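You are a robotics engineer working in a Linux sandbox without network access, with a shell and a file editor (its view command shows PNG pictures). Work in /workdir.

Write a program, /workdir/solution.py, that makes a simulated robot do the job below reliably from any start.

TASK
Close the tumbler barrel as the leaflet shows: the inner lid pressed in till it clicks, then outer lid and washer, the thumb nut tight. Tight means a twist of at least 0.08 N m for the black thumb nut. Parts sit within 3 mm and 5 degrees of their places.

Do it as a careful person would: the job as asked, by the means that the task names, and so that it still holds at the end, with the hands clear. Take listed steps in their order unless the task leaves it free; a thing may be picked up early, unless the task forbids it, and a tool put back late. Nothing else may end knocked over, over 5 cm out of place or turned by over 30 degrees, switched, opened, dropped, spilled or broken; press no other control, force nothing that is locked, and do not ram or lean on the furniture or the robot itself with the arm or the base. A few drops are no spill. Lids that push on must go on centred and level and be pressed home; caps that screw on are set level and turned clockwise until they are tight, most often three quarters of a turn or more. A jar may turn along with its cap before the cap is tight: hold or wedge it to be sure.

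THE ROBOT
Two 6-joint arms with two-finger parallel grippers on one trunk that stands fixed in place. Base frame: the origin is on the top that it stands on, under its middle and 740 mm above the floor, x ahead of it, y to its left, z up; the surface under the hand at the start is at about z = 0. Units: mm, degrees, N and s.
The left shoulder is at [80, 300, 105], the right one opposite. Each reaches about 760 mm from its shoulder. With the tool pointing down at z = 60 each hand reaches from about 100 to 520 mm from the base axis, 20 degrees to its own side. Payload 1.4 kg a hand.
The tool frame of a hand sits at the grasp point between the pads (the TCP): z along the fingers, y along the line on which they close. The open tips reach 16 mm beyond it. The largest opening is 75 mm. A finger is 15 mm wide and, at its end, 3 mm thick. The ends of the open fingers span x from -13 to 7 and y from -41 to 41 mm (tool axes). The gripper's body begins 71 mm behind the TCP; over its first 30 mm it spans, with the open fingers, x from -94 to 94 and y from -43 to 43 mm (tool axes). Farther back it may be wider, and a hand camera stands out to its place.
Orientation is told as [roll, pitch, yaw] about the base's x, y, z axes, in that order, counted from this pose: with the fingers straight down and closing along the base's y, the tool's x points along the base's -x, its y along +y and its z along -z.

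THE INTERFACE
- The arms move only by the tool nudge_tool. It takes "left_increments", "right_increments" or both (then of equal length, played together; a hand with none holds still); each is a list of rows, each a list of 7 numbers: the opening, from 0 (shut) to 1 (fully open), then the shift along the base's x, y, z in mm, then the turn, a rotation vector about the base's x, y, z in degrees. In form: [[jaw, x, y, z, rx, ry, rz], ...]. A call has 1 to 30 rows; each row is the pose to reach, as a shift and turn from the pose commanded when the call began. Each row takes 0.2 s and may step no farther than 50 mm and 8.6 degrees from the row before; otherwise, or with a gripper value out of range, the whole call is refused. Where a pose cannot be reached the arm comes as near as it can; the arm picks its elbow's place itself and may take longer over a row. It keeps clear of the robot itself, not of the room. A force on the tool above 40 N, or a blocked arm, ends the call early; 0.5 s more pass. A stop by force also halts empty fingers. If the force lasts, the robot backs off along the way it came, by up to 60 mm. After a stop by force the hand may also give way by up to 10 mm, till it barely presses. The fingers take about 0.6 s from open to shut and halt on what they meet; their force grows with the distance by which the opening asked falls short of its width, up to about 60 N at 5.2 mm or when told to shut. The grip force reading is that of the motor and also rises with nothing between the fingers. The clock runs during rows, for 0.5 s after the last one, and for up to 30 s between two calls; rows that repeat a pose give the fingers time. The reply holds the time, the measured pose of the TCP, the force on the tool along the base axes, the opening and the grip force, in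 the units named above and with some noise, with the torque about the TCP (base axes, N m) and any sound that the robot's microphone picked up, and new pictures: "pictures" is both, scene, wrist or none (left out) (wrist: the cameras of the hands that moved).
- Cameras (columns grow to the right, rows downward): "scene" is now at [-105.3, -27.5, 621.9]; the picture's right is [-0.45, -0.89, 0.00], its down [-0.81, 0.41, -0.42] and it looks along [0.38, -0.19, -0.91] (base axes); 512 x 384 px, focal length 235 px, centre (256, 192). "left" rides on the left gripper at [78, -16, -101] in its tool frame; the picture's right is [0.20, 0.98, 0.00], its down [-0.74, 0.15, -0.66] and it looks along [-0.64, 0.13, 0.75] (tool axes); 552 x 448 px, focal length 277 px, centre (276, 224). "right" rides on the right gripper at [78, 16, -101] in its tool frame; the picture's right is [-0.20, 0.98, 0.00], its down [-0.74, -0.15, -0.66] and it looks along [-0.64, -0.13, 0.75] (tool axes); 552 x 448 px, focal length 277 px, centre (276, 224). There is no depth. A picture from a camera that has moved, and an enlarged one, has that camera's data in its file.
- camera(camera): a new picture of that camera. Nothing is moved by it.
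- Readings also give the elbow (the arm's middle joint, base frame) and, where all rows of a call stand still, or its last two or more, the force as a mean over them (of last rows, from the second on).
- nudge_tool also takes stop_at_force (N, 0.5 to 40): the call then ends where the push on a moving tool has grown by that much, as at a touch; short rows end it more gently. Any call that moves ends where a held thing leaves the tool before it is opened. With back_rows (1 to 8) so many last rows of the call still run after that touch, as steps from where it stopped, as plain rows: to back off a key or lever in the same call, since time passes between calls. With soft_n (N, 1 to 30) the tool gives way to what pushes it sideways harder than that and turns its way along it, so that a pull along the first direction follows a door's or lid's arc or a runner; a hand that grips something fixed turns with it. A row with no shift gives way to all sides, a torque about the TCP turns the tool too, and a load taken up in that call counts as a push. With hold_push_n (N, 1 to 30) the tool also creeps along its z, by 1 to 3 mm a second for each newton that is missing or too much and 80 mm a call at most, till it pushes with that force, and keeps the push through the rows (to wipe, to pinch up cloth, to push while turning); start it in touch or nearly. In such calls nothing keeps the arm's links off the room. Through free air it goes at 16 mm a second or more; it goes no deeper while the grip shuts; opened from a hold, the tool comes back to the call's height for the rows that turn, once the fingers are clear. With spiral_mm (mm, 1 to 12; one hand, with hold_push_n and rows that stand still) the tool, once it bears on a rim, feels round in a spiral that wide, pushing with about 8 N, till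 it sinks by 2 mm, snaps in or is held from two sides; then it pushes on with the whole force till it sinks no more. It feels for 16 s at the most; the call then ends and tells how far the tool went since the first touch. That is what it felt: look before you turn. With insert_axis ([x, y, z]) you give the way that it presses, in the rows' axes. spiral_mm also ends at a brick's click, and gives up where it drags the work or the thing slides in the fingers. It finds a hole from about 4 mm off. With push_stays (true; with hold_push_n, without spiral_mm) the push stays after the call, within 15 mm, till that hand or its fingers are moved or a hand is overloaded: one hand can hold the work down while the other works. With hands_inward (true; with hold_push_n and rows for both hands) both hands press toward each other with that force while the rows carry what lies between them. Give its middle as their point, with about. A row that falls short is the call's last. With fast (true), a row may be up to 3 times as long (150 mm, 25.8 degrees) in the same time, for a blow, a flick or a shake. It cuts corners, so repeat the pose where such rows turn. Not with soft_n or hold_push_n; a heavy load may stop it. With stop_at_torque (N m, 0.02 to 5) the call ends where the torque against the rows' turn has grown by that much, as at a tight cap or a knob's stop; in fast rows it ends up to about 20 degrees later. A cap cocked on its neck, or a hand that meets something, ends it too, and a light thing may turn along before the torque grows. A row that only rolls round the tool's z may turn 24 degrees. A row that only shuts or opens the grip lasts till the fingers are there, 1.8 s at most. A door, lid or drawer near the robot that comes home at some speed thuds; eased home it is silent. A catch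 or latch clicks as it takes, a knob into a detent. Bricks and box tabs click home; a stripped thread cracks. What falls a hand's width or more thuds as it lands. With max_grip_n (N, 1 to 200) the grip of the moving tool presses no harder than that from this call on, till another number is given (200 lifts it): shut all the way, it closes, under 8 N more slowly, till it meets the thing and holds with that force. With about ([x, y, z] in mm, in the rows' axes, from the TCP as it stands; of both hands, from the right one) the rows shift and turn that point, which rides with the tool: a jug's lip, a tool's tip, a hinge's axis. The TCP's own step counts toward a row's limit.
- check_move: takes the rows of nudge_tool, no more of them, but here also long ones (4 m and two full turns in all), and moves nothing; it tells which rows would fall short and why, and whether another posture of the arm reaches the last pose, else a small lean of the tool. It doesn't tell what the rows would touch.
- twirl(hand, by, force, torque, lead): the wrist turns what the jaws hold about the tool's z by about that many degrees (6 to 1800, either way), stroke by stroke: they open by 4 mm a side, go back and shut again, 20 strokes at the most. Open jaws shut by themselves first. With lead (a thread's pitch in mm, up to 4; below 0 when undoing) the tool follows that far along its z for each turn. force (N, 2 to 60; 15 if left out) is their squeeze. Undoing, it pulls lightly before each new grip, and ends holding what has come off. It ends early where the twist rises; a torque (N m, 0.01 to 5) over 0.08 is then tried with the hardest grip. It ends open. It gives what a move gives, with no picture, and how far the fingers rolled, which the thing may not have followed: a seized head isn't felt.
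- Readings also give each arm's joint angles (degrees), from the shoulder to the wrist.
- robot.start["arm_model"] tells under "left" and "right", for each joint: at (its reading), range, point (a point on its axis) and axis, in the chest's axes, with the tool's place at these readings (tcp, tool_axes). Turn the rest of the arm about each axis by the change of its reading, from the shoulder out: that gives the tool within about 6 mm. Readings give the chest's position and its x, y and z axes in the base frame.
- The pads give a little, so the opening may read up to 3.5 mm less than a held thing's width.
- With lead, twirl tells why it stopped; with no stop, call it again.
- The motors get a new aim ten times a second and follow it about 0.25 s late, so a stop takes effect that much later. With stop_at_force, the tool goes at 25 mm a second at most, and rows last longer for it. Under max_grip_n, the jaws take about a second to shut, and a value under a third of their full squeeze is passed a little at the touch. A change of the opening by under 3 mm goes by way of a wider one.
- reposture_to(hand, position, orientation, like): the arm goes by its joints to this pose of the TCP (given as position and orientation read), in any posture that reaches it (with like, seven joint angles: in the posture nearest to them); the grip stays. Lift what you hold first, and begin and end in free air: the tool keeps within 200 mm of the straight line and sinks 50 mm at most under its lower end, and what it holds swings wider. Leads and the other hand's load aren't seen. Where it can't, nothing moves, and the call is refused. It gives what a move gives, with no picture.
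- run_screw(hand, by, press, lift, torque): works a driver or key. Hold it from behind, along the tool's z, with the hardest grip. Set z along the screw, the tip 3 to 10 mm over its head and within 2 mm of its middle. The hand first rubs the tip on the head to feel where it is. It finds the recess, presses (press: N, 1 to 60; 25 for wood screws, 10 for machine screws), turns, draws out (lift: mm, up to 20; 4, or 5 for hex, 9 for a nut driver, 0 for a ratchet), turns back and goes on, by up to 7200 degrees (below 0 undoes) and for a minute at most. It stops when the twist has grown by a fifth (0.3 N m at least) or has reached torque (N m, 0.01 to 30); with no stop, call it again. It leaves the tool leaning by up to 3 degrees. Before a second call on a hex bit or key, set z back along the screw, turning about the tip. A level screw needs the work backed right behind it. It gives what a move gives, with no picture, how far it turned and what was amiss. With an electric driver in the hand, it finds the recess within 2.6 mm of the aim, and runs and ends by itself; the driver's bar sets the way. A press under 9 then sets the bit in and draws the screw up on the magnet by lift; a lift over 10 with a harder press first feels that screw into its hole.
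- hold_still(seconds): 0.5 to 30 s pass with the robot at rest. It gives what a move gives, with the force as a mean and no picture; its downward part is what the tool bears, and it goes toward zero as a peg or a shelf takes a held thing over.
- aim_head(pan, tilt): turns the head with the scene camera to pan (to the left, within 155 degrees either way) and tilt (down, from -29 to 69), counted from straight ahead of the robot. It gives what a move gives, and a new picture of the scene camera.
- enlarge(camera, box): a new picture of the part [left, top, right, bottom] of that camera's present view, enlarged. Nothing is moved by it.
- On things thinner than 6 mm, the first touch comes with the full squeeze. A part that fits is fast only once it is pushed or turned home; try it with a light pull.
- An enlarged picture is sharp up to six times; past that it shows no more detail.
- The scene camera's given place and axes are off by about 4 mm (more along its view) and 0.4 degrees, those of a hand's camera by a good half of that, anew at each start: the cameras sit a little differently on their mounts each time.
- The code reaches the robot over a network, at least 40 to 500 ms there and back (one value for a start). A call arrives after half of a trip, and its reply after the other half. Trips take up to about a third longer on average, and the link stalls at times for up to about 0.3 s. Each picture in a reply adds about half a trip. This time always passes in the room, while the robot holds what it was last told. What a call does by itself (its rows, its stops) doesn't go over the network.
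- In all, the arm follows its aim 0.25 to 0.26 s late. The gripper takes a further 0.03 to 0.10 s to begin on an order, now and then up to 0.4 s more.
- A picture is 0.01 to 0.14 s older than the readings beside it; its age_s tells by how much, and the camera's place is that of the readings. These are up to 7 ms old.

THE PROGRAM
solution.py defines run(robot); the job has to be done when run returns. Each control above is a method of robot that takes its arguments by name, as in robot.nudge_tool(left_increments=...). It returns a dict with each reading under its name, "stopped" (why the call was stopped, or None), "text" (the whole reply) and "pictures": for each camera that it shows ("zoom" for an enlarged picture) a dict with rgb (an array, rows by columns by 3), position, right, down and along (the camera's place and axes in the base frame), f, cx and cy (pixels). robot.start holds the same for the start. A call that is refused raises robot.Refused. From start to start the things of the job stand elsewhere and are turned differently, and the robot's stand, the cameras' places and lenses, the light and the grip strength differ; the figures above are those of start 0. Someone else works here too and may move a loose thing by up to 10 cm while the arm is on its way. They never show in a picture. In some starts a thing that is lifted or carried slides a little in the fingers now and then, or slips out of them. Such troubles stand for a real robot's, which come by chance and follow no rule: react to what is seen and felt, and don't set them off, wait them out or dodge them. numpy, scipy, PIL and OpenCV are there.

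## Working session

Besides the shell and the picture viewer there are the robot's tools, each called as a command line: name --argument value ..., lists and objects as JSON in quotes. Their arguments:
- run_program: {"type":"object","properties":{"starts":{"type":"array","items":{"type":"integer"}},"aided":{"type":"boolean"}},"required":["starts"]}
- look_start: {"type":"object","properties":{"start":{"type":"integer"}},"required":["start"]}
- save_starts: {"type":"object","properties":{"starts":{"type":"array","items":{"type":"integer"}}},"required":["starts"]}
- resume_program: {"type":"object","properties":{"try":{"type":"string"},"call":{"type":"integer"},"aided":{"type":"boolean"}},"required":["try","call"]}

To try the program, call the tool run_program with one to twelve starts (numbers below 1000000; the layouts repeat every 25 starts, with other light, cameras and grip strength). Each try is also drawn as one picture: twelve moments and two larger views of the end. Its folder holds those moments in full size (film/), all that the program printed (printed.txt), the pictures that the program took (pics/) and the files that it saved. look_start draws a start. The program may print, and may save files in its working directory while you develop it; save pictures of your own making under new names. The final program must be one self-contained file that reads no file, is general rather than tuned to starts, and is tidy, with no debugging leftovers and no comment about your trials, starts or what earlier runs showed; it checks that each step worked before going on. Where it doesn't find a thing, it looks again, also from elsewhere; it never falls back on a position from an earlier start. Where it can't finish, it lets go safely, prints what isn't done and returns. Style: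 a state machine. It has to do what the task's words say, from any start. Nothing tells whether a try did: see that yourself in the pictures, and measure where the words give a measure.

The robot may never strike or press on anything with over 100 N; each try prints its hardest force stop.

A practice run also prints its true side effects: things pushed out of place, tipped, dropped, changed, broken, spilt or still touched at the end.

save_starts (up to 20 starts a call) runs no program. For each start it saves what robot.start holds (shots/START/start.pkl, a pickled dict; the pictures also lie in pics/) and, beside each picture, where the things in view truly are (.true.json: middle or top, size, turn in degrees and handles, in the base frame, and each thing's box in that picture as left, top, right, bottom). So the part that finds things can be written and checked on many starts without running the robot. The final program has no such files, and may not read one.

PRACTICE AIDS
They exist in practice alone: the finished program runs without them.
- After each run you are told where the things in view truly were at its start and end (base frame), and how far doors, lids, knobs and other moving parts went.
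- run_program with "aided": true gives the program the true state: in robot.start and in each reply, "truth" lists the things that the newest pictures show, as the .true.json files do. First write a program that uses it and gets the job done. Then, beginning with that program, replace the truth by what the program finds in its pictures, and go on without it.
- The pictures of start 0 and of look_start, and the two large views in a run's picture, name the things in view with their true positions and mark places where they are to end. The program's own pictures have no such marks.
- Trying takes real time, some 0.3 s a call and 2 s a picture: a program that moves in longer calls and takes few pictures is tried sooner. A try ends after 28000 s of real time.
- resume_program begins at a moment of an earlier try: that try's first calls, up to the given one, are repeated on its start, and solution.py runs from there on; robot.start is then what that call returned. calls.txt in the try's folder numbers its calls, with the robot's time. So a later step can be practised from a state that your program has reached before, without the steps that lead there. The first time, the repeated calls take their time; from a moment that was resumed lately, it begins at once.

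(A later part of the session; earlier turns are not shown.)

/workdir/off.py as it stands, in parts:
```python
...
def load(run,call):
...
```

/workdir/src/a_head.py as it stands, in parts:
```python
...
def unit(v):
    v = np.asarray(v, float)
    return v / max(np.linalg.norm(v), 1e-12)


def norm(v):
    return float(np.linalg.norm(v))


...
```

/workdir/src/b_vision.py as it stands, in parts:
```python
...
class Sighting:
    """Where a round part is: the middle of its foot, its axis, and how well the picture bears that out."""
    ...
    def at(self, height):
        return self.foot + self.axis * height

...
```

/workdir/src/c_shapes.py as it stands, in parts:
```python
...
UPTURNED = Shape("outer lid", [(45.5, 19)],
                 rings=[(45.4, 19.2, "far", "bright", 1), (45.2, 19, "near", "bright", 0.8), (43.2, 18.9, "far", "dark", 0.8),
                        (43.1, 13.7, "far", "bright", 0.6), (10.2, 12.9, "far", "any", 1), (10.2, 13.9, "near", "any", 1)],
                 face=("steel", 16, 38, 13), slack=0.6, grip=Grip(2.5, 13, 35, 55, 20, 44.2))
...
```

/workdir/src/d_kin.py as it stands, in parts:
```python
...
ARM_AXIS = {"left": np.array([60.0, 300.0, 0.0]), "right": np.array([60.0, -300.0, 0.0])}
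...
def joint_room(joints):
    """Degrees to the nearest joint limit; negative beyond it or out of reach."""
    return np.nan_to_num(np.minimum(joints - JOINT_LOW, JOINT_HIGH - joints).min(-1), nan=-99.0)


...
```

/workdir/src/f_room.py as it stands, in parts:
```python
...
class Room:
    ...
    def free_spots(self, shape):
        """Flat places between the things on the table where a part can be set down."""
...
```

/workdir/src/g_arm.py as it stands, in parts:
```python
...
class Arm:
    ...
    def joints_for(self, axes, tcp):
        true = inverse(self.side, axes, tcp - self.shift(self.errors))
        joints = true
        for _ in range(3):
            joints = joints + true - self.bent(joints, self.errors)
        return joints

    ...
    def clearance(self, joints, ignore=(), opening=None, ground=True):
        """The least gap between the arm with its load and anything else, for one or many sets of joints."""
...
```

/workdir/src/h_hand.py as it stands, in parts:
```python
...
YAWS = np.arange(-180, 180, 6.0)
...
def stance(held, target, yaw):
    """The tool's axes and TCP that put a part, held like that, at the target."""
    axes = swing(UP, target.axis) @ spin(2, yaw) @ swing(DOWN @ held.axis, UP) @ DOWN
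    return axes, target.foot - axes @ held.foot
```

```bash
cd /workdir && cat src/h_hand.py; cat devtools.py off.py mkres.py st.py mk.sh
```

```text
# ---------------------------------------------------------------- a hand with its camera

EYE_AXES = {"right": Rotation.from_matrix([[-0.203, 0.9792, 0], [-0.7386, -0.1531, -0.6566],
                                           [-0.6429, -0.1332, 0.7543]]).as_matrix()}
EYE_AXES["left"] = EYE_AXES["right"] * [[-1, 1, -1], [1, -1, 1], [1, -1, 1]]
EYE_PLACE = {"right": np.array([78.25, 16.2, -100.05]), "left": np.array([78.25, -16.2, -100.05])}
# The finger on the side of +y, from its pad: corners of its body, and edges (from, to, outward) that the camera sees.
FINGER = np.array([(x, y, z) for z, back, thick in ((15, -6, 2.5), (-1, -19, 5.5), (-25, -36, 10), (-62, -80, 17))
                   for x in (back, 6.5) for y in (0, thick)], float)
FINGER_EDGES = np.array([[(-18.4, 0, -1), (-8.8, 0, 10), (-1, -1, 1)], [(-4, 0, 14.9), (4, 0, 14.9), (0, 0, 1)],
                         [(6.5, 7.94, -15), (6.5, 3.56, 8), (0, 1, 0)]])
GOOD_FIT, FAIR_FIT = 0.55, 0.45
YAWS = np.arange(-180, 180, 6.0)
PLAY = 20.0                             # how much wider than a part the fingers open


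class Hand(Arm):
    """An arm that looks at things with its own camera, and learns the errors of its readings from that."""

    def __init__(self, robot, side, room):
        super().__init__(robot, side, room)
        self.eye = EYE_PLACE[side].copy()
        self.lens = View(robot.start["pictures"][side])
        self.lens.pos, self.lens.axes = EYE_PLACE[side], EYE_AXES[side]
        self.eye_known = False
        self.marks, self.misfit = [], 0.0       # what it has seen, and how badly the errors explain that
        self.lookouts = []                      # the joints at which it has taken its bearings

    @property
    def ready(self):
        return len(self.lookouts) >= 3

    def both_fingers(self, points):
        points = points + [0, float(self.read("grip_width")) / 2, 0]
        return points, points * [1, -1, 1]

    def snap(self, point, radius):
        """An enlarged picture of a ball, all in the tool frame, and the joints at which it was taken."""
        box = self.lens.box(point + EYE_PLACE[self.side] - self.eye, radius)
        if box is None:
            return None, None
        view = View(self.robot.enlarge(camera=self.side, box=box)["pictures"]["zoom"])
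        axes = view.axes.T @ EYE_AXES[self.side]
        joints = inverse(self.side, axes, view.pos - axes @ EYE_PLACE[self.side])
        view.pos, view.axes = self.eye, EYE_AXES[self.side]
        return view, joints

    def find_eye(self):
        """Measures where the camera sits on the hand, from the edges of the open fingers."""
        view, _ = self.snap(np.array([-5.0, 0.0, 0.0]), 50)
        view.pos = EYE_PLACE[self.side]
        begin, end, outward = (np.repeat(FINGER_EDGES[:, k], 12, 0) for k in range(3))
        points = begin + (end - begin) * np.tile(np.linspace(0, 1, 12), 3)[:, None]
        points, ahead, outside = (np.vstack(self.both_fingers(points + 0.01 * way)) for way in (0, end - begin, outward))
        scale, kinds = view.scale(points[0]), np.full(len(points), "dark")
        for span in (7, 6, 5, 4, 3, 2, 1.5, 1, 1):
            pixels = view.project(points)
            normals = (view.project(ahead) - pixels)[:, ::-1] * [1, -1]
            normals *= (np.sign((normals * (view.project(outside) - pixels)).sum(1)) / np.hypot(*normals.T))[:, None]
            offset, strength = find_edges(view, pixels, normals, kinds, span * scale)
            jacobian = np.stack([((view.project(points - 0.01 * e) - pixels) * normals).sum(1) for e in np.eye(3)], 1)
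            jacobian, offset, change = jacobian * 100 / scale, offset / scale, np.zeros(3)
            for width in (1, 0.5, 0.3, 0.2):
                w = np.clip(strength / 0.2, 0, 1) / (1 + ((offset - jacobian @ change) / (width * span)) ** 2) ** 2
                change = np.linalg.solve((jacobian.T * w) @ jacobian + 0.01 * np.eye(3), (jacobian.T * w) @ offset)
            view.pos = view.pos + change
        if w.mean() > 0.4 and norm(view.pos - EYE_PLACE[self.side]) < 12:
            self.eye, self.eye_known = view.pos, True

    def fit_errors(self):
        """The errors of the readings with which each part is seen at one place from everywhere, and the misfit."""
        joints, points, directions, doubts = (np.array([mark[k] for mark in self.marks]) for k in range(4))
        stays = [mark[4] for mark in self.marks]
        groups = [(stay, np.array([s is stay for s in stays])) for stay in dict.fromkeys(stays)]

        def misfit(x):
            axes, tcp = self.pose(joints, USUAL_ERRORS + x * ERROR_SIZES)
            seen = np.hstack([tcp + np.einsum("nij,nj->ni", axes, points),
                              np.degrees(np.einsum("nij,nj->ni", axes[:, :2], directions))])
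            parts = [x]
            for stay, rows in groups:
                values = np.vstack([seen[rows], stay.values])
                spread = np.vstack([doubts[rows], stay.doubts])
                off = ((values - np.average(values, 0, spread ** -2.0)) / spread).ravel()
                parts.append(off * np.sqrt(2 / (1 + np.sqrt(1 + off ** 2 / 4))))
            return np.concatenate(parts)

        fit = least_squares(misfit, (self.errors - USUAL_ERRORS) / ERROR_SIZES)
        return USUAL_ERRORS + fit.x * ERROR_SIZES, 2 * fit.cost

    def hide_hand(self, view, spare=None):
        for finger in self.both_fingers(FINGER):
            view.block(finger)
        if self.load is not None and self.load[0] is not spare:
            load, held = self.load
            view.block(np.concatenate([circle(held, load.radius + 0.7, z) for z in (0, load.shoulder)]))

    def look(self, shape, guess, spread, tilt_doubt=10.0, height_doubt=30.0, rises=(0.0,)):
        """Finds a part near the guess. Gives it in the tool frame, with the joints of that moment."""
        local = guess.within(*self.pose())
        view, joints = self.snap(local.at(shape.shoulder * 0.6), np.hypot(shape.radius, shape.shoulder * 0.4) + spread + 2)
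        if view is None:
            return Sighting(local.foot, local.axis), self.joints
        self.hide_hand(view, shape)
        return locate(view, shape, local, spread, tilt_doubt, height_doubt, rises), joints

    def find(self, shape, guess, *doubts):
        """Like look, but gives the part in the base frame."""
        seen, joints = self.look(shape, guess, *doubts)
        return seen.moved(*self.pose(joints))

    def sight(self, shape, spread):
        """Looks at a part where the room has it, and notes what is seen. Gives the sighting, or None."""
        room = self.room
        guess, stay = room.parts[shape], room.stays[shape]
        rises = (0.0,) if spread < 12 else (-spread / 2, 0.0, spread / 2)
        seen, joints = self.look(shape, guess, spread, 10 if stay.level or shape is WASHER else 20, 30, rises)
        if seen.support < GOOD_FIT or seen.seen < 0.55:
            return None
        pose = seen.moved(*self.pose(joints))
        if shape is WASHER:
            if stay.level:
                line = pose.at(1) - Sighting(self.eye).moved(*self.pose(joints)).foot
                pose = Sighting(pose.at(1) - UP + line * (guess.foot[2] + 1 - pose.at(1)[2]) / line[2], UP, pose.support)
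            room.parts[shape] = pose
            if self.ready:
                return pose
        point = seen.at(shape.shoulder)
        off, lean = norm(point - self.eye) * (0.002 + 0.03 / shape.radius), 0.2 + 20 / shape.radius
        if shape is WASHER:
            off, lean = 3 * off, 15.0
        self.marks.append([joints, point, seen.axis, [off, off, off, lean, lean], stay])
        fit = self.fit_errors()
        if fit[1] > self.misfit + 25:           # more than the arm's errors can explain: the part has been moved
            room.put(shape, pose)
            self.marks[-1][-1] = room.stays[shape]
            fit = self.fit_errors()
        self.errors, self.misfit = fit
        return room.update(shape, seen.moved(*self.pose(joints)))

    def in_view(self, joints, shape, pose):
        """Whether the camera would have a free view of a part, for one or many sets of joints."""
        axes, tcp = self.pose(joints)
        rim = np.concatenate([circle(pose, shape.radius, z, 6) for z in (0, shape.shoulder)])
        local = np.einsum("...ji,...kj->...ki", axes, rim - tcp[..., None, :])
        pixels = self.lens.project(local)
        free = self.lens.shows(pixels, 12).all(-1) & (np.linalg.norm(local - self.eye, axis=-1).max(-1) < 380)
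        rays = local - self.eye
        rays /= np.linalg.norm(rays, axis=-1, keepdims=True)
        screens = [(np.array([x, y * (self.opening / 2 + 3), z]), r)
                   for x, z, r in ((0, 10, 6), (-8, -5, 13), (-20, -30, 24)) for y in (1, -1)]
        if self.load is not None:
            screens.append((self.load[1].at(self.load[0].shoulder), self.load[0].radius))
        hidden = np.any([np.linalg.norm(np.cross(rays, p - self.eye), axis=-1) < r for p, r in screens], 0)
        eye, top = (tcp + axes @ self.eye)[..., None, :], pose.at(shape.shoulder + 3)
        line = top + (eye - top) * np.linspace(0.1, 0.8, 8)[:, None]
        steep = (eye - top)[..., 0, :] @ pose.axis > 0.7 * np.linalg.norm(eye - top, axis=-1)[..., 0]
        ignore = (shape, *(s for s, p in self.room.parts.items() if norm((p.foot - pose.foot)[:2]) < 8))
        return free & steep & (hidden.mean(-1) < 0.2) & (self.room.to_things(line, ignore).min(-1) > 0.6 * shape.radius)

    def overview(self):
        """The camera's whole picture in the base frame, with the fingers and the load hidden."""
        view = View(self.robot.camera(camera=self.side)["pictures"][self.side])
        view.pos, view.axes = self.eye, EYE_AXES[self.side]
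        self.hide_hand(view)
        view.block(grid([-90, 5], [-45, 45], [-62, -80]))
        axes, tcp = self.pose()
        view.pos, view.axes = tcp + axes @ view.pos, view.axes @ axes.T
        return view

    def viewpoint(self, shape, pose, near=None, unlike=(), lowest=30):
        """Joints from which a part is well seen, near the given ones or unlike some others; None if there are none."""
        chance, count = self.chance, 5000
        axes = (spin(2, chance.uniform(-180, 180, count)) @ spin(1, chance.uniform(-40, 8, count) * chance.random(count))
                @ spin(0, chance.normal(0, 5, count)) @ DOWN)
        sideways = 30 if self.load is None else 40 + 1.6 * self.load[0].radius
        local = chance.uniform([-50, -sideways, lowest], [25, sideways, 190], (count, 3))
        joints = self.joints_for(axes, pose.at(shape.shoulder) - np.einsum("nij,nj->ni", axes, local))
        fits = joint_room(joints) > 2
        joints, local = joints[fits], local[fits]
        if len(joints):
            fits = self.in_view(joints, shape, pose)
            joints, local = joints[fits], local[fits]
        if not len(joints):
            return None
        gap = self.clearance(joints)
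        cost = 0.25 * np.linalg.norm(local, axis=1) + 4 * np.maximum(self.margin - gap, 0)
        cost += np.linalg.norm((joints - (self.joints if near is None else near)) * [1, 1, 1, 1, 1, 0.5], axis=1) * (
            0.1 if near is None else 1.0)
        if len(unlike):
            apart = np.linalg.norm((joints[:, None] - np.array(unlike)) * [1, 0.5, 0.5, 1, 1, 1], axis=2).min(1)
            cost -= np.minimum(apart, 90)
        cost[gap < 0.7 * self.margin] = np.inf
        return joints[cost.argmin()] if np.isfinite(cost.min()) else None

    def get_bearings(self):
        """Learns the camera's place and the arm's errors by looking at the large parts from several sides."""
        room = self.room
        self.set_opening(FULL_OPENING)
        large = [shape for shape in (room.barrel, INNER, OUTER, UPTURNED) if shape in room.parts]
        large.sort(key=lambda shape: abs(norm(room.parts[shape].foot - ARM_AXIS[self.side]) - 280))
        for shape in large * 3 + [shape for shape in (NUT, WASHER) if shape in room.parts] * 3:
            if not self.eye_known:
                self.find_eye()
            joints = self.viewpoint(shape, room.parts[shape], unlike=self.lookouts)
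            if joints is None:
                continue
            self.travel(joints)
            if not self.eye_known:
                continue
            others = [s for s in large if s is not shape and self.in_view(self.joints, s, room.parts[s])]
            sighted = [self.sight(s, 15 if len(self.marks) > 1 else 45) for s in [shape] + others[:1]]
            if any(sighted):
                self.lookouts.append(joints)
                self.margin = (30.0, 22.0, 18.0)[len(self.lookouts) - 1]
            if sighted[0] is None and shape is room.barrel:
                self.miss(shape)
            if self.ready:
                return
        raise Trouble(f"the {self.side} hand's camera does not find the parts")

    def miss(self, shape):
        self.room.forget(shape)
        raise Trouble(f"the {shape.name} is not where it was")

    # -- taking and placing

    def rate_stances(self, shape, held, target, yaws, rises, ignore=()):
        """Merit of bringing a part, held like that, to the target at each yaw; -inf where it cannot be done."""
        axes, tcp = stance(held, target, yaws)
        joints = self.joints_for(axes, tcp + np.multiply.outer(rises, target.axis)[:, None])
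        opening = shape.grip.width + PLAY
        room = joint_room(joints).min(0)
        gap = self.clearance(joints, (shape, *ignore), opening, ground=False).min(0)
        tips = np.vstack([(FINGER[:8] + [0, y / 2, 0]) * [1, side, 1] for side in (1, -1) for y in (opening, shape.grip.width)])
        ground = self.room.to_ground(tcp[:, None] + tips @ axes.transpose(0, 2, 1)).min(1)
        merit = (np.minimum(room, 12) + np.minimum(gap, 25) + 4 * np.minimum(ground, 3)
                 - 0.04 * np.abs(joints[0, :, 5]) - 0.1 * np.abs(joints[0, :, 4]))
        return np.where((room > 0) & (gap > 1) & (ground > 0.2), merit, -np.inf)

    def best_yaw(self, shape, held, target, rises, ignore=()):
        """The best yaw for a stance and its merit."""
        merits = self.rate_stances(shape, held, target, YAWS, rises, ignore)
        if shape is WASHER and self.room.on_rib(target):
            askew = np.abs(wrap(2 * (YAWS + 90 - self.room.board[2])) / 2)
            merits = np.where(askew < 25, merits - 0.6 * askew, -np.inf)
        return YAWS[merits.argmax()], merits.max()

    def wheel(self, held, target, start, end, pace=8.0, force=0.0, **options):
        """Turns the tool about a part's axis from one yaw to another, pushing down the axis all the way."""
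        yaws = np.r_[np.linspace(start, end, int(abs(end - start) / pace) + 2)[1:], end]
        joints = self.leading(self.joints_for(*stance(held, target, yaws)), -target.axis * force)
        return self.play(self.steps_to(joints, self.aim), **options)

    def grip(self, shape, force=None):
        """Shuts the fingers; tells whether they hold something as wide as the part's grip."""
        self.set_opening(0.0, max_grip_n=force or shape.grip.force)
        return self.holds(shape)

    def release(self):
        """Takes the push off the load and opens the fingers; gives where the load is left."""
        self.ease()
        (shape, held), self.load = self.load, None
        pose = held.moved(*self.pose())
        self.set_opening(shape.grip.width + 14)
        return pose

    def holds(self, shape):
        return -4.5 < self.read("grip_width") - shape.grip.width < 2.5

    def measure_load(self):
        """Measures how the part sits in the fingers, where it may have slid. Tells whether it is seen there."""
        shape, held = self.load
        tries = ((held, 4, 10), (Sighting(held.at(-6), held.axis), 4, 10), (held, 12, 20))
        best = Sighting(held.foot, held.axis)
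        for guess, spread, lean in tries if self.holds(shape) else ():
            seen, _ = self.look(shape, guess.moved(*self.pose()), spread, lean)
            best = max(best, seen, key=lambda pose: pose.support)
            if best.support > GOOD_FIT:
                break
        if best.support > FAIR_FIT:
            self.load = shape, best
        return best.support > FAIR_FIT

    def check_load(self):
        """How the part sits in the fingers."""
        if not self.measure_load():
            raise Trouble(f"the {self.load[0].name} is not in the hand as it should be")
        return self.load[1]


def nominal_hold(shape, tilt=0, flat=False):
    """A part in the tool frame, when the fingers take it while they lean outward by `tilt`.
    They cannot reach below a part that lies flat."""
    sin, cos = np.sin(np.radians(tilt)), np.cos(np.radians(tilt))
    axis = np.array([-sin, 0, -cos])
    tips = max(shape.grip.tips, 0.3) if flat else shape.grip.tips
    return Sighting([0, shape.grip.off, TIP - 4] - axis * (tips + 4 * cos + 5 * abs(sin)), axis)


def yaw_of(held, target, axes):
    """The yaw of the stance that is nearest to these tool axes."""
    about_up = swing(target.axis, UP) @ axes @ DOWN @ swing(UP, DOWN @ held.axis)
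    return float(np.degrees(np.arctan2(about_up[1, 0], about_up[0, 0])))


def stance(held, target, yaw):
    """The tool's axes and TCP that put a part, held like that, at the target."""
    axes = swing(UP, target.axis) @ spin(2, yaw) @ swing(DOWN @ held.axis, UP) @ DOWN
    return axes, target.foot - axes @ held.foot

import pickle,time,traceback,io,base64,zlib
LOGF=open('log.txt','w'); CALLS=[]; LOOKS=[]; ROB=[None]; SNAPS=[]; JOB=[None]; RESUME=None; HOOKS={}
np.set_printoptions(precision=2,suppress=True,linewidth=200)
def P(*a): print(f'[{len(CALLS)}]',*a,file=LOGF); LOGF.flush()
GN={id(v):k for k,v in list(globals().items()) if isinstance(v,Shape) or (isinstance(v,type) and v.__module__==View.__module__)}
class Spy:
    def __init__(s,robot): s._r=robot; s.start=robot.start; s.Refused=robot.Refused; s.truth={}; ROB[0]=s
    def __getattr__(s,n):
        if n.startswith('_'): raise AttributeError(n)
        f=getattr(s._r,n)
        def g(**k):
            try: r=f(**k)
            except s.Refused as e:
                CALLS.append((n,k,{'refused':str(e)})); P('REFUSED',e); raise
            CALLS.append((n,k,{a:b for a,b in r.items() if a!='pictures'}))
            for o in r.get('truth') or []: s.truth[o['name']]=o
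            if r.get('stopped'): P('STOP',r['stopped'][:200])
            if r.get('heard'): P('HEARD',r['heard'])
            if 'spiral_mm' in k: P('SPIRAL',r['text'][-400:].replace('\n',' | '))
            return r
        return g
_locate=locate
def locate(view,shape,guess,*a,**k):
    p=_locate(view,shape,guess,*a,**k)
    if view.size[0]<600 and a[0]>0:
        h=JOB[0] and JOB[0].hand
        LOOKS.append(dict(call=len(CALLS),name=GN[id(shape)],jpg=cv2.imencode('.png',view.rgb.astype(np.uint8))[1],pos=view.pos,axes=view.axes,f=view.f,centre=view.centre,blocked=np.packbits(view.blocked),guess=(guess.foot,guess.axis),args=a,fit=(p.foot,p.axis,p.support,p.seen),hand=h and (h.side,h.joints,*h.pose()),held=bool(h and h.load and h.load[0] is shape)))
        w=p.moved(*h.pose()).foot if view.pos[2]<0 else p.foot
        P(' look',len(LOOKS)-1,GN[id(shape)],'foot',p.foot,'off',p.foot-guess.foot,f'tilt {angle(p.axis,guess.axis):.1f} sup {p.support:.2f} seen {p.seen:.2f} at',w)
    return p
def dump():
    pickle.dump(dict(calls=CALLS,looks=LOOKS,snaps=SNAPS),open('log.pkl','wb'))
def T(name):
    o=ROB[0].truth.get(name); return o and (o['centre'],o['yaw'],o['tilt'],o['foot_top_z'])
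def S(h,t=''):
    a,p=h.pose(); P(t,'tcp',p,f'roll {h.joints[5]:.0f}','F',np.array(h.reading.get(h.side+'_mean force',h.read('ft_force'))),'M',h.read('ft_torque'),'w',h.read('grip_width'))
class Pk(pickle.Pickler):
    def persistent_id(s,o):
        if o is ROB[0]: return 'robot'
        if isinstance(o,dict) and 'pictures' in o: return 'reading'
        if isinstance(o,np.ndarray) and o.size>100000: return ('zeros',o.shape,str(o.dtype))
        return GN.get(id(o))
class Un(pickle.Unpickler):
    def persistent_load(s,k): return ROB[0] if k=='robot' else ROB[0].start if k=='reading' else np.zeros(k[1],k[2]) if isinstance(k,tuple) else globals()[k]
def snap(job):
    b=io.BytesIO(); Pk(b).dump(job); return base64.b64encode(zlib.compress(b.getvalue())).decode()
DEPTH=[0]
def logged(name):
    f=getattr(Job,name)
    def g(self):
        if not DEPTH[0]:
            SNAPS.append((len(CALLS),name,snap(self)))
            P('==',name,self.todo and GN[id(self.part)],self.hand.side,f"t={self.hand.reading['t']:.0f}")
        DEPTH[0]+=1
        try:
            if name in HOOKS: HOOKS[name](self)
            r=f(self)
        except Trouble as e:
            P('TROUBLE',e); raise
        except Exception: P(traceback.format_exc()[-900:]); raise
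        finally: DEPTH[0]-=1
        if name=='survey': P({s.name:p.foot.round(0).tolist() for s,p in self.room.parts.items()},self.room.board)
        if name=='choose': P('tilt',self.tilt,'aside',self.aside and self.aside.foot,'err',self.hand.errors)
        return r
    g.__name__=name; setattr(Job,name,g)
for n in 'survey sweep search_barrel choose pick set_aside turn_over carry insert press let_go inspect screw finish recover give_up'.split(): logged(n)
_lower=Arm.lower
def lower(s,*a,**k):
    r=_lower(s,*a,**k); S(s,f'lowered, left {r:.1f}'); return r
Arm.lower=lower
_sink=Arm.sink
def sink(s,*a,**k):
    r=_sink(s,*a,**k); S(s,f'sunk, left {r:.1f}'); return r
Arm.sink=sink
_rub=Arm.rub
def rub(s,a,t,*b):
    r=_rub(s,a,t,*b); S(s,f'rubbed {r-t}'); return r
Arm.rub=rub
_fe=Hand.fit_errors
def fe(s):
    r=_fe(s)
    if r[1]>s.misfit+15: P(f'MISFIT +{r[1]-s.misfit:.0f} marks {len(s.marks)}')
    return r
Hand.fit_errors=fe
_wheel=Hand.wheel
def wheel(s,held,tg,a,b,*c,**k):
    r=_wheel(s,held,tg,a,b,*c,**k); S(s,f'wheel {a:.0f}>{b:.0f} at {yaw_of(held,tg,s.pose()[0]):.0f}')
    if k and s.robot.truth: P(T('black thumb nut'),T('tumbler barrel')[:2],T('inner lid')[1],T('outer lid')[1])
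    return r
Hand.wheel=wheel
_sits=Job.sits
def sits(s,p):
    r=_sits(s,p); P('SITS',s.part.name,r,p.foot-s.seat().foot,f'tilt {angle(p.axis,s.seat().axis):.1f} sup {p.support:.2f}'); return r
Job.sits=sits
def run(robot):
    robot=Spy(robot)
    try:
        if RESUME:
            job=JOB[0]=Un(io.BytesIO(zlib.decompress(base64.b64decode(RESUME[1])))).load()
            r=robot.hold_still(seconds=0.5)
            for h in job.hands:
                h.reading=r
                if 'lookouts' not in h.__dict__:
                    h.chance=np.random.default_rng(0); h.eye_known=h.__dict__['ready']; h.lookouts=[h.joints]*3*h.eye_known; h.misfit=_fe(h)[1] if h.marks else 0.
            for o,d in ((job,dict(origin=None,tries=0)),(job.room,dict(stale=set(),rib=None))):
                for k,v in d.items(): o.__dict__.setdefault(k,v)
            job.run(getattr(job,RESUME[0]))
        else:
            job=JOB[0]=Job(robot); job.run(job.survey)
    except Exception: P(traceback.format_exc()[-1200:]); print('EXC')
    dump()
# offline loading of job snapshots
import pickle,glob,sys,os,io,zlib,base64
import numpy as np
src=''.join(open(f).read() for f in sorted(glob.glob('/workdir/src/[a-z]_*.py')))
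exec(compile(src,'lib','exec'),globals())
np.set_printoptions(precision=2,suppress=True,linewidth=200)
class FakeRobot:
    Refused=Exception
def load(run,call):
    L=pickle.load(open(f'/workdir/runs/{run}/log.pkl','rb'))
    S=[s for s in L['snaps'] if s[0]==call][0]
    reading=[c[2] for c in L['calls'][:call] if 'left_position' in c[2]][-1]
    class Un(pickle.Unpickler):
        def persistent_load(s,k): return FakeRobot if k=='robot' else reading if k=='reading' else np.zeros(k[1],k[2]) if isinstance(k,tuple) else globals()[k]
        def find_class(s,m,n): return globals()[n] if n in globals() and m not in ('numpy','builtins') and not m.startswith('numpy') else super().find_class(m,n)
    job=Un(io.BytesIO(zlib.decompress(base64.b64decode(S[2])))).load()
    for h in job.hands: h.reading=reading
    return job,L
def truth(L,call,name):
    o=None
    for c in L['calls'][:call]:
        for t in c[2].get('truth') or []:
            if t['name']==name: o=t
    return o
# mkres.py run call [extra.py]: solution.py resumes with the job's state at that call
import pickle,sys,subprocess
S=[s for s in pickle.load(open(f'runs/{sys.argv[1]}/log.pkl','rb'))['snaps'] if s[0]==int(sys.argv[2])][-1]
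open('res.py','w').write(f'RESUME=({S[1]!r},{S[2]!r})\n'); print(S[:2],len(S[2]))
subprocess.run(['./mk.sh','devtools.py','res.py']+sys.argv[3:])
import sys,glob,re
for f in sorted(glob.glob(f'runs/{sys.argv[1]}_*/log.txt')):
    out=[];cur=None
    for l in open(f):
        m=re.search(r'== (\w+) (.*) (left|right) t=(\d+)',l)
        if m:
            cur=m[1]; t=m[4]
            if cur in('insert',): out.append(m[2][:3].upper()+m[3][0]+':')
            elif cur in('set_aside','sweep','search_barrel','give_up','finish','turn_over'): out.append('<'+cur+'>')
        elif 'TROUBLE' in l: out.append('!'+l.split('TROUBLE')[1].strip()[:48]+'!')
        elif 'HEARD' in l: out.append(l.split()[-1])
        elif 'sunk' in l and cur=='insert': out.append(l.split()[3])
        elif 'rubbed' in l: out.append('rub')
        elif 'STOP' in l: out.append('T' if 'torque' in l else 'STOP('+l[20:90].strip()+')')
        elif 'Traceback' in l or 'REFUSED' in l: out.append('EXC')
        last=l if l.strip() else last
    print(f.split('/')[1][4:],' '.join(out),'t='+t,last.split()[0])
#!/bin/bash
cd /workdir; cat src/[a-z]_*.py "$@" > solution.py
```

```bash
cd /workdir && cat src/e_scene.py && sed -n 1,140p src/b_vision.py && grep -n "==\|TROUB\|STOP\|lowered" runs/017_start54/log.txt | head -50
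```

```text
# ---------------------------------------------------------------- finding things with the head camera

# Brightness of the leaflet's printed face in cells of 15 mm, from the top left.
LEAFLET_PRINT = np.array([[float(cell) for cell in row] for row in """
    9887668878777766799999999999 9887777788877777789999999999 8899973689987768998766999868
    8999975899987779998777999878 8853369999889998767899999999 8610017997568997545799987999
    8500006984337997555899987999 8500016983336996444798877888 8511227984346987334787776778
    8610127984447987334887766777 7875578898678888756877766677 6688852799976888887767667788
    7888876898741478889986568888 8886799997553557889854445788 8887789897344447888644344588
    8876678886011117888543034588 8854568886111127888543234588 7843358886111127888644444688
    7853358888310148888864446888 6766677777766677777877677777""".split()], np.float32)
WORK_AREA = np.array([[-90.0, -590.0], [710.0, 410.0]])
BOARD_HALF, BOARD_TOP = np.array([115.0, 100.0]), 9.0
RIB_PLACE, RIB_TOP = np.array([50.0, 55.0]), 17.0      # the washer lies ready on a rib across the board


def grid(*ranges):
    return np.stack(np.meshgrid(*ranges, indexing="ij"), -1).reshape(-1, len(ranges))


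def laid_out(points, places):
    """Points of a thing's own frame in the base frame, for each of its places (x, y, yaw)."""
    return np.einsum("nij,kj->nki", spin(2, places[:, 2]), points) + (places * [1, 1, 0])[:, None]


def best_place(score, places, pace):
    """The place (x, y, yaw) that scores best among those given, refined by ever smaller steps."""
    scores = np.concatenate([score(chunk, True) for chunk in np.array_split(places, len(places) // 3000 + 1)])
    found = []
    for place in places[np.argsort(-scores)[:6]]:
        for size in (1, 0.6, 0.35, 0.2, 0.1, 0.05):
            near = place + grid(*[np.linspace(-1, 1, 5)] * 3) * pace * size
            fine = score(near, False)
            place = near[fine.argmax()]
        found.append((float(fine.max()), tuple(place)))
    merit, place = max(found)
    return np.array(place), merit


def find_leaflet(view):
    """The leaflet's place (x, y, yaw), or None."""
    def score(places, coarse):
        cell = 30.0 if coarse else 15.0
        wanted = cv2.resize(LEAFLET_PRINT, None, fx=15 / cell, fy=15 / cell, interpolation=cv2.INTER_AREA).ravel()
        up, sideways = grid(np.arange(300 - cell / 2, 0, -cell), np.arange(-210 + cell / 2, 210, cell)).T
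        pixels = view.project(laid_out(np.stack([sideways, 0.5 * up - 96.5, 0.866 * up], 1), places))
        shown = view.shows(pixels)
        count = np.maximum(shown.sum(1, keepdims=True), 1)
        a, b = view.sample(pixels, view.f * cell / 1900).mean(-1) * shown, wanted * shown
        a, b = ((x - x.sum(1, keepdims=True) / count) * shown for x in (a, b))
        return (a * b).sum(1) / np.sqrt((a * a).sum(1) * (b * b).sum(1) + 1e3) * np.sqrt(shown.mean(1))

    places = grid(np.arange(100, 700, 25.0), np.arange(-500, 500, 25.0), np.arange(-180, 180, 10.0))
    facing = (spin(2, places[:, 2])[:, :2, 1] * (places[:, :2] - view.pos[:2])).sum(1) > -100
    place, merit = best_place(score, places[facing], np.array([20.0, 20.0, 8.0]))
    return place if merit > 0.6 else None


def stitch(whole, tiles):
    """One sharp picture out of enlarged tiles, with the whole picture filling in around them."""
    gain = tiles[0]["f"] / whole["f"]
    rgb = cv2.resize(np.asarray(whole["rgb"], np.float32), None, fx=gain, fy=gain, interpolation=cv2.INTER_LINEAR)
    for tile in tiles:
        sharp = np.asarray(tile["rgb"], np.float32)
        left, top = (max(int(round(whole[c] * gain - tile[c])), 0) for c in ("cx", "cy"))
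        region = rgb[top:top + sharp.shape[0], left:left + sharp.shape[1]]
        sharp = sharp[:region.shape[0], :region.shape[1]]
        region[:] = sharp * np.median((region + 1) / (cv2.GaussianBlur(sharp, (0, 0), gain / 2) + 1), (0, 1))
    return View(dict(whole, rgb=rgb, f=tiles[0]["f"], cx=whole["cx"] * gain, cy=whole["cy"] * gain))


def find_board(view):
    """The wooden board's place (x, y, yaw), or None."""
    along = np.linspace(-0.85, 0.85, 7)
    outward = np.repeat([[1, 0], [-1, 0], [0, 1], [0, -1]], len(along), 0)
    edge = (outward + np.abs(outward[:, ::-1]) * np.tile(along, 4)[:, None]) * BOARD_HALF

    def warmth(places, offset):
        points = np.column_stack([edge + outward * offset, np.full(len(edge), BOARD_TOP - 2)])
        pixels = view.project(laid_out(points, places))
        colour = view.sample(pixels, max(0.4 * abs(offset), 1.0))
        return np.where(view.shows(pixels), (colour[..., 0] - colour[..., 2]) / (colour.mean(-1) + 25), np.nan)

    def score(places, coarse):
        steps = [warmth(places, -offset) - warmth(places, offset) for offset in ((16,) if coarse else (2.5, 6, 12))]
        return np.nan_to_num(np.clip(np.array(steps) / 0.3, -1, 1), nan=0.2).mean((0, 2))

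    places = grid(*(np.arange(low + 60, high - 60, 16.0) for low, high in WORK_AREA.T), np.arange(0, 180, 10.0))
    place, merit = best_place(score, places, np.array([12.0, 12.0, 6.0]))
    return place if merit > 0.4 else None


def lean_doubt(shape):
    """How far a part may lean as it lies on the table."""
    return 0.3 if shape.grip is None else 10.0 if shape is WASHER else 20.0


def candidates(view, shape, hints=()):
    """Sightings of what may be the part, at the hinted places or anywhere in the work area, the likeliest first."""
    places = []
    for x, y in grid(*(np.arange(low + 40, high, 80.0) for low, high in WORK_AREA.T)):
        pixels = view.project(grid(*[np.arange(-44, 45, 4.0)] * 2, [0]) + [x, y, 4])
        colours = view.sample(pixels[view.shows(pixels)], 1.5)
        if len(colours) > 20 and np.ptp(colours, axis=0).max() > 0.3 * np.median(colours):
            for look in shape.looks:
                places += likely_places(view, look, Sighting([x, y, 4]), 40, 0.08 * shape.radius + 1.4, 3)
    found = [locate(view, shape, Sighting(hint), 18, 10, 8) for hint in hints]
    found = [pose for pose in found if pose.support > 0.5]
    for place in sorted(places, key=lambda p: -p.support)[:12]:
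        if all(norm((place.foot - other.foot)[:2]) > 0.7 * shape.radius for other in found):
            found.append(locate(view, shape, place, 0, min(lean_doubt(shape), 10 if found else 90), 8))
    return sorted(found, key=lambda pose: -pose.support * min(1.5 * pose.seen, 1))

# ---------------------------------------------------------------- pictures

GREY = np.full(3, 1 / 3, np.float32)


class View:
    """A picture with its camera."""

    def __init__(self, picture):
        self.rgb = np.asarray(picture["rgb"])[:, :, :3].astype(np.float32)
        self.pos = np.array(picture["position"], float)
        axes = np.array([picture["right"], picture["down"], picture["along"]], float)
        self.axes = Rotation.from_matrix(axes).as_matrix()
        self.f = float(picture["f"])
        self.centre = np.array([picture["cx"], picture["cy"]], float) - 0.5
        self.size = np.array(self.rgb.shape[1::-1])
        self.blocked = np.zeros(self.rgb.shape[:2], np.uint8)
        self.cache = {}

    def project(self, points):
        local = (np.asarray(points, float) - self.pos) @ self.axes.T
        return local[..., :2] / np.maximum(local[..., 2:], 1.0) * self.f + self.centre

    def depth(self, point):
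        return float((np.asarray(point) - self.pos) @ self.axes[2])

    def scale(self, point):
        """Pixels per mm at a point."""
        return self.f / max(self.depth(point), 1.0)

    def ray(self, pixels):
        xy = (np.asarray(pixels, float) - self.centre) / self.f
        return np.concatenate([xy, np.ones_like(xy[..., :1])], -1) @ self.axes

    def on_level(self, pixels, z):
        ray = self.ray(pixels)
        return self.pos + ray * (z - self.pos[2]) / np.minimum(ray[..., 2:], -1e-3)

    def box(self, point, radius):
        """The part of the picture that holds a ball, or None if it is out of view."""
        pixels = self.project(np.asarray(point) + radius * np.vstack([self.axes, -self.axes]))
        middle = (pixels.min(0) + pixels.max(0)) / 2
        if self.depth(point) < 20 or (middle < 0).any() or (middle > self.size).any():
            return None
        half = self.size * np.clip((np.ptp(pixels, axis=0) / self.size).max(), 1 / 6, 1) / 2
        middle = np.clip(middle, half, self.size - half)
        return [int(round(x)) for x in (*(middle - half), *(middle + half))]

    def shows(self, pixels, margin=2):
        index = np.clip(np.rint(pixels), 0, self.size - 1).astype(int)
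        inside = ((pixels >= margin) & (pixels <= self.size - 1 - margin)).all(-1)
        return inside & (self.blocked[index[..., 1], index[..., 0]] == 0)

    def block(self, corners=(), balls=()):
        """Marks a convex body, given by its corners, and balls (x, y, z, radius) as not to be looked at."""
        if len(corners):
            cv2.fillConvexPoly(self.blocked, cv2.convexHull(np.rint(self.project(corners)).astype(np.int32)), 1)
        for ball in balls:
            if self.depth(ball[:3]) > ball[3]:
                centre = tuple(int(round(c)) for c in np.clip(self.project(ball[:3]), -1e5, 1e5))
                cv2.circle(self.blocked, centre, int(ball[3] * self.scale(ball[:3])), 1, -1)

    def blurred(self, sigma, low, high):
        """A blurred part of the picture that holds the pixels from low to high, and its top left corner."""
        patch, corner = self.cache.get(sigma, (self.rgb[:0, :0], low))
        if (low < corner).any() or (high > corner + patch.shape[1::-1]).any():
            corner, end = np.maximum(low - 30, 0), high + 30
            patch = cv2.GaussianBlur(self.rgb[corner[1]:end[1], corner[0]:end[0]], (0, 0), sigma)
            self.cache = dict([*self.cache.items()][-3:] + [(sigma, (patch, corner))])
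        return patch, corner

    def sample(self, pixels, sigma=0.7):
        flat = np.clip(np.asarray(pixels, np.float32).reshape(-1, 2), 0, self.size - 1)
        padded = np.resize(flat, ((len(flat) // 1024 + 1) * 1024, 2))
        patch, corner = self.blurred(round(sigma, 1), padded.min(0).astype(int), np.ceil(padded.max(0)).astype(int) + 1)
        out = cv2.remap(patch, (padded - corner).astype(np.float32).reshape(-1, 1024, 2), None, cv2.INTER_LINEAR,
                        borderMode=cv2.BORDER_REPLICATE)
        return out.reshape(-1, 3)[:len(flat)].reshape(np.shape(pixels)[:-1] + (3,))


def step_strength(kind, inside, outside):
    """How well the colour step across an edge agrees with the kind of edge, relative to the light."""
    step = outside - inside
    light = (outside + inside) @ GREY / 2 + 25.0
    if kind in ("any", "rim", "hole"):
        return np.sqrt(step ** 2 @ GREY) / light
    if kind in ("dark", "bright"):
        return step @ GREY / light * (1 if kind == "dark" else -1)
    if kind in ("brass", "to brass"):
        return step[..., 2] / light * (1 if kind == "brass" else -1)
    red = (step[..., 0] - step[..., 1]) / light
    if kind == "red":
        return -red + 0.15 * np.abs(step @ GREY) / light
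    if kind == "to red":
        return 0.7 * red - 0.4 * step[..., 1] / light
    warm = (step[..., 0] - step[..., 2]) / light
    return warm * (0.5 if kind == "to orange" else -0.5)


class Shape:
    """A round part. Rings are (radius, height, arc, kind of edge, weight); the arc is 'near', 'far' or
    'all' as seen by the camera. Sides are (radius, bottom, top, kind, weight); solids hide what is behind.
    The bulk is a stack of cylinders (radius, top). The face is (colour, inner radius, outer radius, height).
    Gleam gives the rings of a part whose face mirrors the light."""

    def __init__(self, name, bulk, rings, face=None, sides=(), solids=(), slack=0.45, grip=None, gleam=None):
        self.name, self.bulk, self.slack = name, bulk, slack
        self.looks = [self] + ([Shape(name, bulk, gleam, face)] if gleam else [])
        (self.radius, self.shoulder), self.grip = bulk[0], grip
        self.rings, self.face, self.sides, self.solids = list(rings), face, list(sides), list(solids)

    def outline(self, eye, density=1.0):
        """Edge points seen from `eye` (part's frame): points, points a bit outside, kinds, weights, edges."""
        bearing, distance = np.arctan2(eye[1], eye[0]), max(np.hypot(eye[0], eye[1]), 1e-6)
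        points, tangents, outward, kinds, weights, edges = [], [], [], [], [], []

        def add(p, t, o, kind, weight, edge):
            points.append(p), tangents.append(t), outward.append(o)
            kinds.extend([kind] * len(p)), weights.extend([weight] * len(p)), edges.extend([edge] * len(p))

        for edge, (r, z, arc, kind, weight) in enumerate(self.rings):
            count = max(int(density * (28 + 110 * r / self.radius)), 8)
            a = (np.arange(count) + 0.5) * 2 * np.pi / count
            facing = np.cos(a) - r / distance
            a = bearing + a[{"all": a >= 0, "near": facing > 0.06, "far": facing < -0.03}[arc]]
            radial = np.stack([np.cos(a), np.sin(a), 0 * a], 1)
            add(radial * r + UP * z, np.cross(UP, radial), radial, kind, weight, edge)
        for edge, (r, z0, z1, kind, weight) in enumerate(self.sides, len(self.rings)):
            if distance > 1.15 * r:
                z = np.linspace(z0, z1, max(int(density * 14), 3))
                for a in bearing + np.arccos(r / distance) * np.array([1, -1]):
                    radial = np.tile([np.cos(a), np.sin(a), 0.0], (len(z), 1))
                    add(radial * r + np.outer(z, UP), np.tile(UP, (len(z), 1)), radial, kind, weight, edge)
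        points = np.concatenate(points)
        seen = np.ones(len(points), bool)
        ray = eye - points
        for r, z0, z1 in self.solids:
            rise = np.where(np.abs(ray[:, 2]) < 1e-6, 1e-6, ray[:, 2])
            enter, leave = np.sort([(z0 + 0.3 - points[:, 2]) / rise, (z1 - 0.3 - points[:, 2]) / rise], 0)
1:[1] == recover OUTER left t=182
2:[3] == search_barrel OUTER left t=185
8:[10] == survey OUTER left t=189
11:[18] == choose UPTURNED left t=203
13:[18] == pick UPTURNED right t=182
16:[35] lowered, left 0.3 tcp [231.97  64.14  28.23] roll -3 F [0.3 0.8 1.1] M [-0.05  0.01 -0.04] w 22.7
18:[40] == turn_over UPTURNED right t=236
19:[40] TROUBLE there is no room to turn the outer lid over
20:[40] == recover UPTURNED right t=236
21:[40] == set_aside UPTURNED right t=236
23:[50] lowered, left 6.5 tcp [232.78  65.84  30.09] roll 2 F [0.6 1.9 2.6] M [-0.03  0.11 -0.02] w 1.3
24:[54] == choose UPTURNED right t=252
26:[54] == pick UPTURNED right t=252
29:[64] lowered, left -1.3 tcp [235.46  66.88  26.77] roll 3 F [-0.9 -0.2  2.3] M [-0.06 -0.02 -0.03] w 22.3
31:[68] == turn_over UPTURNED right t=266
32:[68] TROUBLE there is no room to turn the outer lid over
33:[68] == recover UPTURNED right t=266
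34:[68] == set_aside UPTURNED right t=266
36:[78] lowered, left 6.5 tcp [235.63  67.01  29.71] roll 3 F [1.7 2.5 2.5] M [-0.06  0.02 -0.04] w 0.7
37:[82] == choose UPTURNED right t=282
39:[82] == pick UPTURNED right t=282
42:[92] lowered, left -0.0 tcp [236.04  68.51  27.79] roll 3 F [0.5 1.5 0.5] M [-0.03  0.04  0.02] w 22.7
44:[96] == turn_over UPTURNED right t=296
45:[96] TROUBLE there is no room to turn the outer lid over
46:[96] == recover UPTURNED right t=296
47:[96] == set_aside UPTURNED right t=296
49:[108] lowered, left 6.6 tcp [234.13  64.76  31.  ] roll -3 F [0.7 1.6 2.8] M [-0.05  0.07 -0.03] w 0.6
50:[113] == choose UPTURNED right t=315
52:[113] == pick UPTURNED right t=315
55:[122] lowered, left -0.7 tcp [235.01  68.94  27.27] roll 3 F [1.  1.1 1.3] M [-0.09  0.03 -0.01] w 22.6
57:[126] == turn_over UPTURNED right t=328
58:[126] TROUBLE there is no room to turn the outer lid over
59:[126] == recover UPTURNED right t=328
60:[126] == set_aside UPTURNED right t=328
62:[138] lowered, left 5.2 tcp [223.93  54.38  29.16] roll -20 F [3.1 4.7 4.5] M [-0.03  0.06  0.  ] w 1.7
63:[142] == choose UPTURNED right t=346
65:[142] == pick UPTURNED right t=346
68:[157] lowered, left 0.1 tcp [229.62  71.16  28.2 ] roll 2 F [1.1 1.8 0.6] M [-0.01  0.01 -0.03] w 22.7
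72:[163] TROUBLE the outer lid is not in the hand as it should be
73:[163] == recover UPTURNED right t=366
74:[163] == set_aside UPTURNED right t=366
75:[164] STOP stopped in row 1 (right hand): the held thing left the tool; the commanded pose is now the measured one
76:[164] TROUBLE the right arm was stopped on its way: stopped in row 1 (right hand): the held thing left the tool; the commanded pose is now the measured one
77:[164] == recover UPTURNED right t=372
78:[164] == set_aside UPTURNED right t=372
82:[178] lowered, left 3.8 tcp [229.5   70.92  24.01] roll 2 F [1.1 3.1 4. ] M [-0.09  0.03 -0.03] w 0.0
83:[182] == choose UPTURNED right t=393
85:[182] == pick UPTURNED right t=393
88:[198] lowered, left -1.2 tcp [234.38  67.12  26.95] roll 2 F [1.3 2.5 1.2] M [-0.02  0.05  0.03] w 22.0
89:[201] STOP stopped in row 2 (right hand): the held thing left the tool; the commanded pose is now the measured one
```

```bash
cd /workdir && cat > t1.py <<'E'
from off import *
job,L=load('017_start54',40)
hand=job.hand; room=job.room; width=91
print({s.name:p.foot for s,p in room.parts.items()},room.board,room.leaflet)
def on_edge(drawn=0.0):
    held = hand.load[1]
    down = unit(np.cross(held.axis, np.cross(held.foot, held.axis)))
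    return Sighting(held.at(UPTURNED.shoulder + width / 2 - drawn) + down * width / 2, -down)
print(hand.load[1].foot,hand.load[1].axis,on_edge().foot,on_edge().axis)
spots=room.free_spots(UPTURNED); print(len(spots))
for sp in spots[::6]:
    s=Sighting(sp); out=[]
    for drawn in (0,50,110):
        axes,tcp=stance(on_edge(drawn),s,YAWS)
        j=hand.joints_for(axes,tcp); jr=joint_room(j); k=jr.argmax()
        gap=hand.clearance(j,(UPTURNED,),22,ground=False)
        out.append(f'{jr.max():.0f} {j[k].round(0)} g{gap[k]:.0f} n{((jr>0)&(gap>1)).sum()}')
    print(sp,round(norm(sp-ARM_AXIS[hand.side])),*out)
E
python3 t1.py
```

```text
{'thumb nut': array([282.58, 102.26,   0.  ]), 'washer': array([117.15, -45.68,  17.  ]), 'barrel': array([176.77, 220.63,   0.54])} [179.2 -86.3  99.1] [444.   72.5 -90. ]
[-2.99 43.88 31.01] [ 0.02 -0.01 -1.  ] [ -4.22  88.44 -34.14] [ 0.05 -1.    0.01]
18
[110.  85.   0.] 388 -1 [105.  40. 129. -86. -76.  98.] g-56 n0 -7 [113.  37. 136. -92. -78.  99.] g-25 n0 -16 [ 124.   33.  151. -101.  -77.   98.] g-39 n0
[ 160. -115.    9.] 210 -5 [ 17.  30. 153.  92.  82. -81.] g10 n0 4 [ -9.  27. 162.  83.  73. -83.] g-6 n1 6 [-58.  26. 164.  81.  37. -85.] g-53 n0
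[185. 110.   0.] 429 6 [ 93.  44. 118. -79. -76.  98.] g-1 n0 1 [100.  41. 125. -84. -77.  98.] g-48 n0 -7 [109.  39. 134. -92. -81. 100.] g-30 n0
```

```bash
cd /workdir && cat lay.py; ls shots | head -50 | tr '\n' ' '; python3 - <<'E'
import cv2,glob,numpy as np
ims=[]
for s in [0,1,4,16,19,22]:
    f=glob.glob(f'shots/{s}/pics/*scene.png')[0]
    ims.append(cv2.imread(f))
cv2.imwrite('v/a.png',np.vstack([np.hstack(ims[:3]),np.hstack(ims[3:])]))
E
grep -n "==\|TROUB\|STOP\|HEARD" runs/015_start54/log.txt | sed -n 1,30p;  grep -n "==\|TROUB\|STOP\|HEARD" runs/015_start47/log.txt | sed -n 1,24p
```

```text
# offline layouts
from off import *
import json,time
NAMES={'tumbler barrel':BARREL,'inner lid':INNER,'outer lid':OUTER,'black thumb nut':NUT,'brass washer':WASHER}
def things(i):
    T={}
    for k in (i,i+25):
        for cam in ('left','right','scene'):
            f=f'/workdir/shots/{k}/pics/000_{cam}.true.json'
            if os.path.exists(f): T.update({o['name']:o for o in json.load(open(f))['things']})
    for d in glob.glob('/workdir/runs/*/log.pkl'):
        if int(d.split('start')[1].split('/')[0])%25==i and len([n for n in NAMES if n in T])<5:
            for c in pickle.load(open(d,'rb'))['calls'][:12]:
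                for t in c[2].get('truth') or []: T.setdefault(t['name'],t)
    return T
try: TT=pickle.load(open('/workdir/lay.pkl','rb'))
except Exception: TT=[things(i) for i in range(25)]; pickle.dump(TT,open('/workdir/lay.pkl','wb'))
def reading(q):
    r={}
    for s in q:
        a,p,_=forward(s,q[s]); r[s+'_position']=p; r[s+'_orientation']=Rotation.from_matrix(a@DOWN).as_euler('xyz',degrees=True); r[s+'_grip_width']=75.
    return r
START=pickle.load(open('/workdir/shots/0/start.pkl','rb'))
def make(i):
    T=TT[i]; r=FakeRobot(); r.start=START; job=Job(r); room=job.room
    b,l=T['lid board'],T['tumbler barrel leaflet']
    room.board=np.array([*b['centre'][:2],b['yaw']%180.]); room.leaflet=np.array([*l['centre'][:2],l['yaw']*1.])
    for n,sh in NAMES.items():
        if n in T: c=np.array(T[n]['centre'],float); c[2]=RIB_TOP if sh is WASHER else room.ground(c)
        elif sh is WASHER: c=min(room.hints(WASHER),key=lambda p:norm(p-laid_out(np.array([[-50.,-55,17]]),np.array([[*b['centre'][:2],b['yaw']]]))[0,0]))
        else: continue
        room.put(sh,Sighting(c))
    for h in job.hands: h.reading=reading(PARKED); h.margin=18.; h.lookouts=[0,0,0]; h.park=lambda:None
    return job
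if __name__=='__main__':
    for i in range(25):
        job=make(i); out=f'{i}'; t=time.time()
        while job.todo:
            if job.part in job.room.parts:
                try: job.choose(); out+=f" | {job.part.name[:3]} {job.hand.side[0]} {job.tilt or ''} {'' if job.aside is None else job.aside.foot}"
                except Trouble as e: out+=f' | {e}'
            job.next_part()
        print(out,round(time.time()-t,1))
0 1 10 11 12 13 14 15 16 17 18 19 2 20 21 22 23 24 25 26 27 28 29 3 30 31 32 33 34 35 36 37 38 39 4 5 6 7 8 9 1:[0] == survey inner lid right t=0
3:[9] == choose inner lid right t=10
8:[17] == choose inner lid left t=39
10:[17] == pick inner lid left t=39
15:[29] == carry inner lid left t=56
19:[34] == insert inner lid left t=62
24:[54] == press inner lid left t=83
25:[55] HEARD snap
26:[55] == let_go inner lid left t=84
27:[59] == inspect inner lid left t=90
31:[61] == choose outer lid left t=90
36:[71] == choose outer lid right t=109
38:[71] == pick outer lid right t=109
43:[88] == carry outer lid right t=128
44:[88] == set_aside outer lid right t=128
47:[101] == choose outer lid right t=145
49:[103] == pick outer lid left t=96
54:[120] == carry outer lid left t=171
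55:[121] STOP stopped in row 9 (left hand): the held thing left the tool; the commanded pose is now the measured one
56:[121] TROUBLE the left arm was stopped on its way: stopped in row 9 (left hand): the held thing left the tool; the commanded pose is now the measured one
57:[121] == recover outer lid left t=181
58:[122] == search_barrel outer lid left t=182
64:[129] == survey outer lid left t=187
67:[137] == choose outer lid left t=198
69:[137] == pick outer lid right t=152
71:[140] TROUBLE the outer lid is not where it was
72:[140] == recover outer lid right t=219
73:[140] == survey outer lid right t=219
76:[148] == choose outer lid right t=226
78:[148] == pick outer lid right t=226
1:[0] == survey inner lid right t=0
6:[12] == choose inner lid right t=10
11:[20] == choose inner lid right t=39
13:[20] == pick inner lid right t=39
18:[33] == carry inner lid right t=57
22:[38] == insert inner lid right t=63
27:[56] == press inner lid right t=82
28:[59] HEARD snap
29:[59] == let_go inner lid right t=86
30:[62] == inspect inner lid right t=91
34:[64] == choose outer lid right t=91
36:[64] == pick outer lid right t=91
41:[81] == carry outer lid right t=112
42:[81] == set_aside outer lid right t=112
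45:[84] TROUBLE the outer lid is not in the hand as it should be
46:[84] == recover outer lid right t=117
47:[84] == survey outer lid right t=117
53:[94] == carry outer lid right t=123
54:[95] STOP stopped in row 9 (right hand): the held thing left the tool; the commanded pose is now the measured one
55:[95] TROUBLE the right arm was stopped on its way: stopped in row 9 (right hand): the held thing left the tool; the commanded pose is now the measured one
56:[95] == recover outer lid right t=137
57:[96] == search_barrel outer lid right t=138
63:[103] == survey outer lid right t=143
71:[121] == choose outer lid right t=153
```

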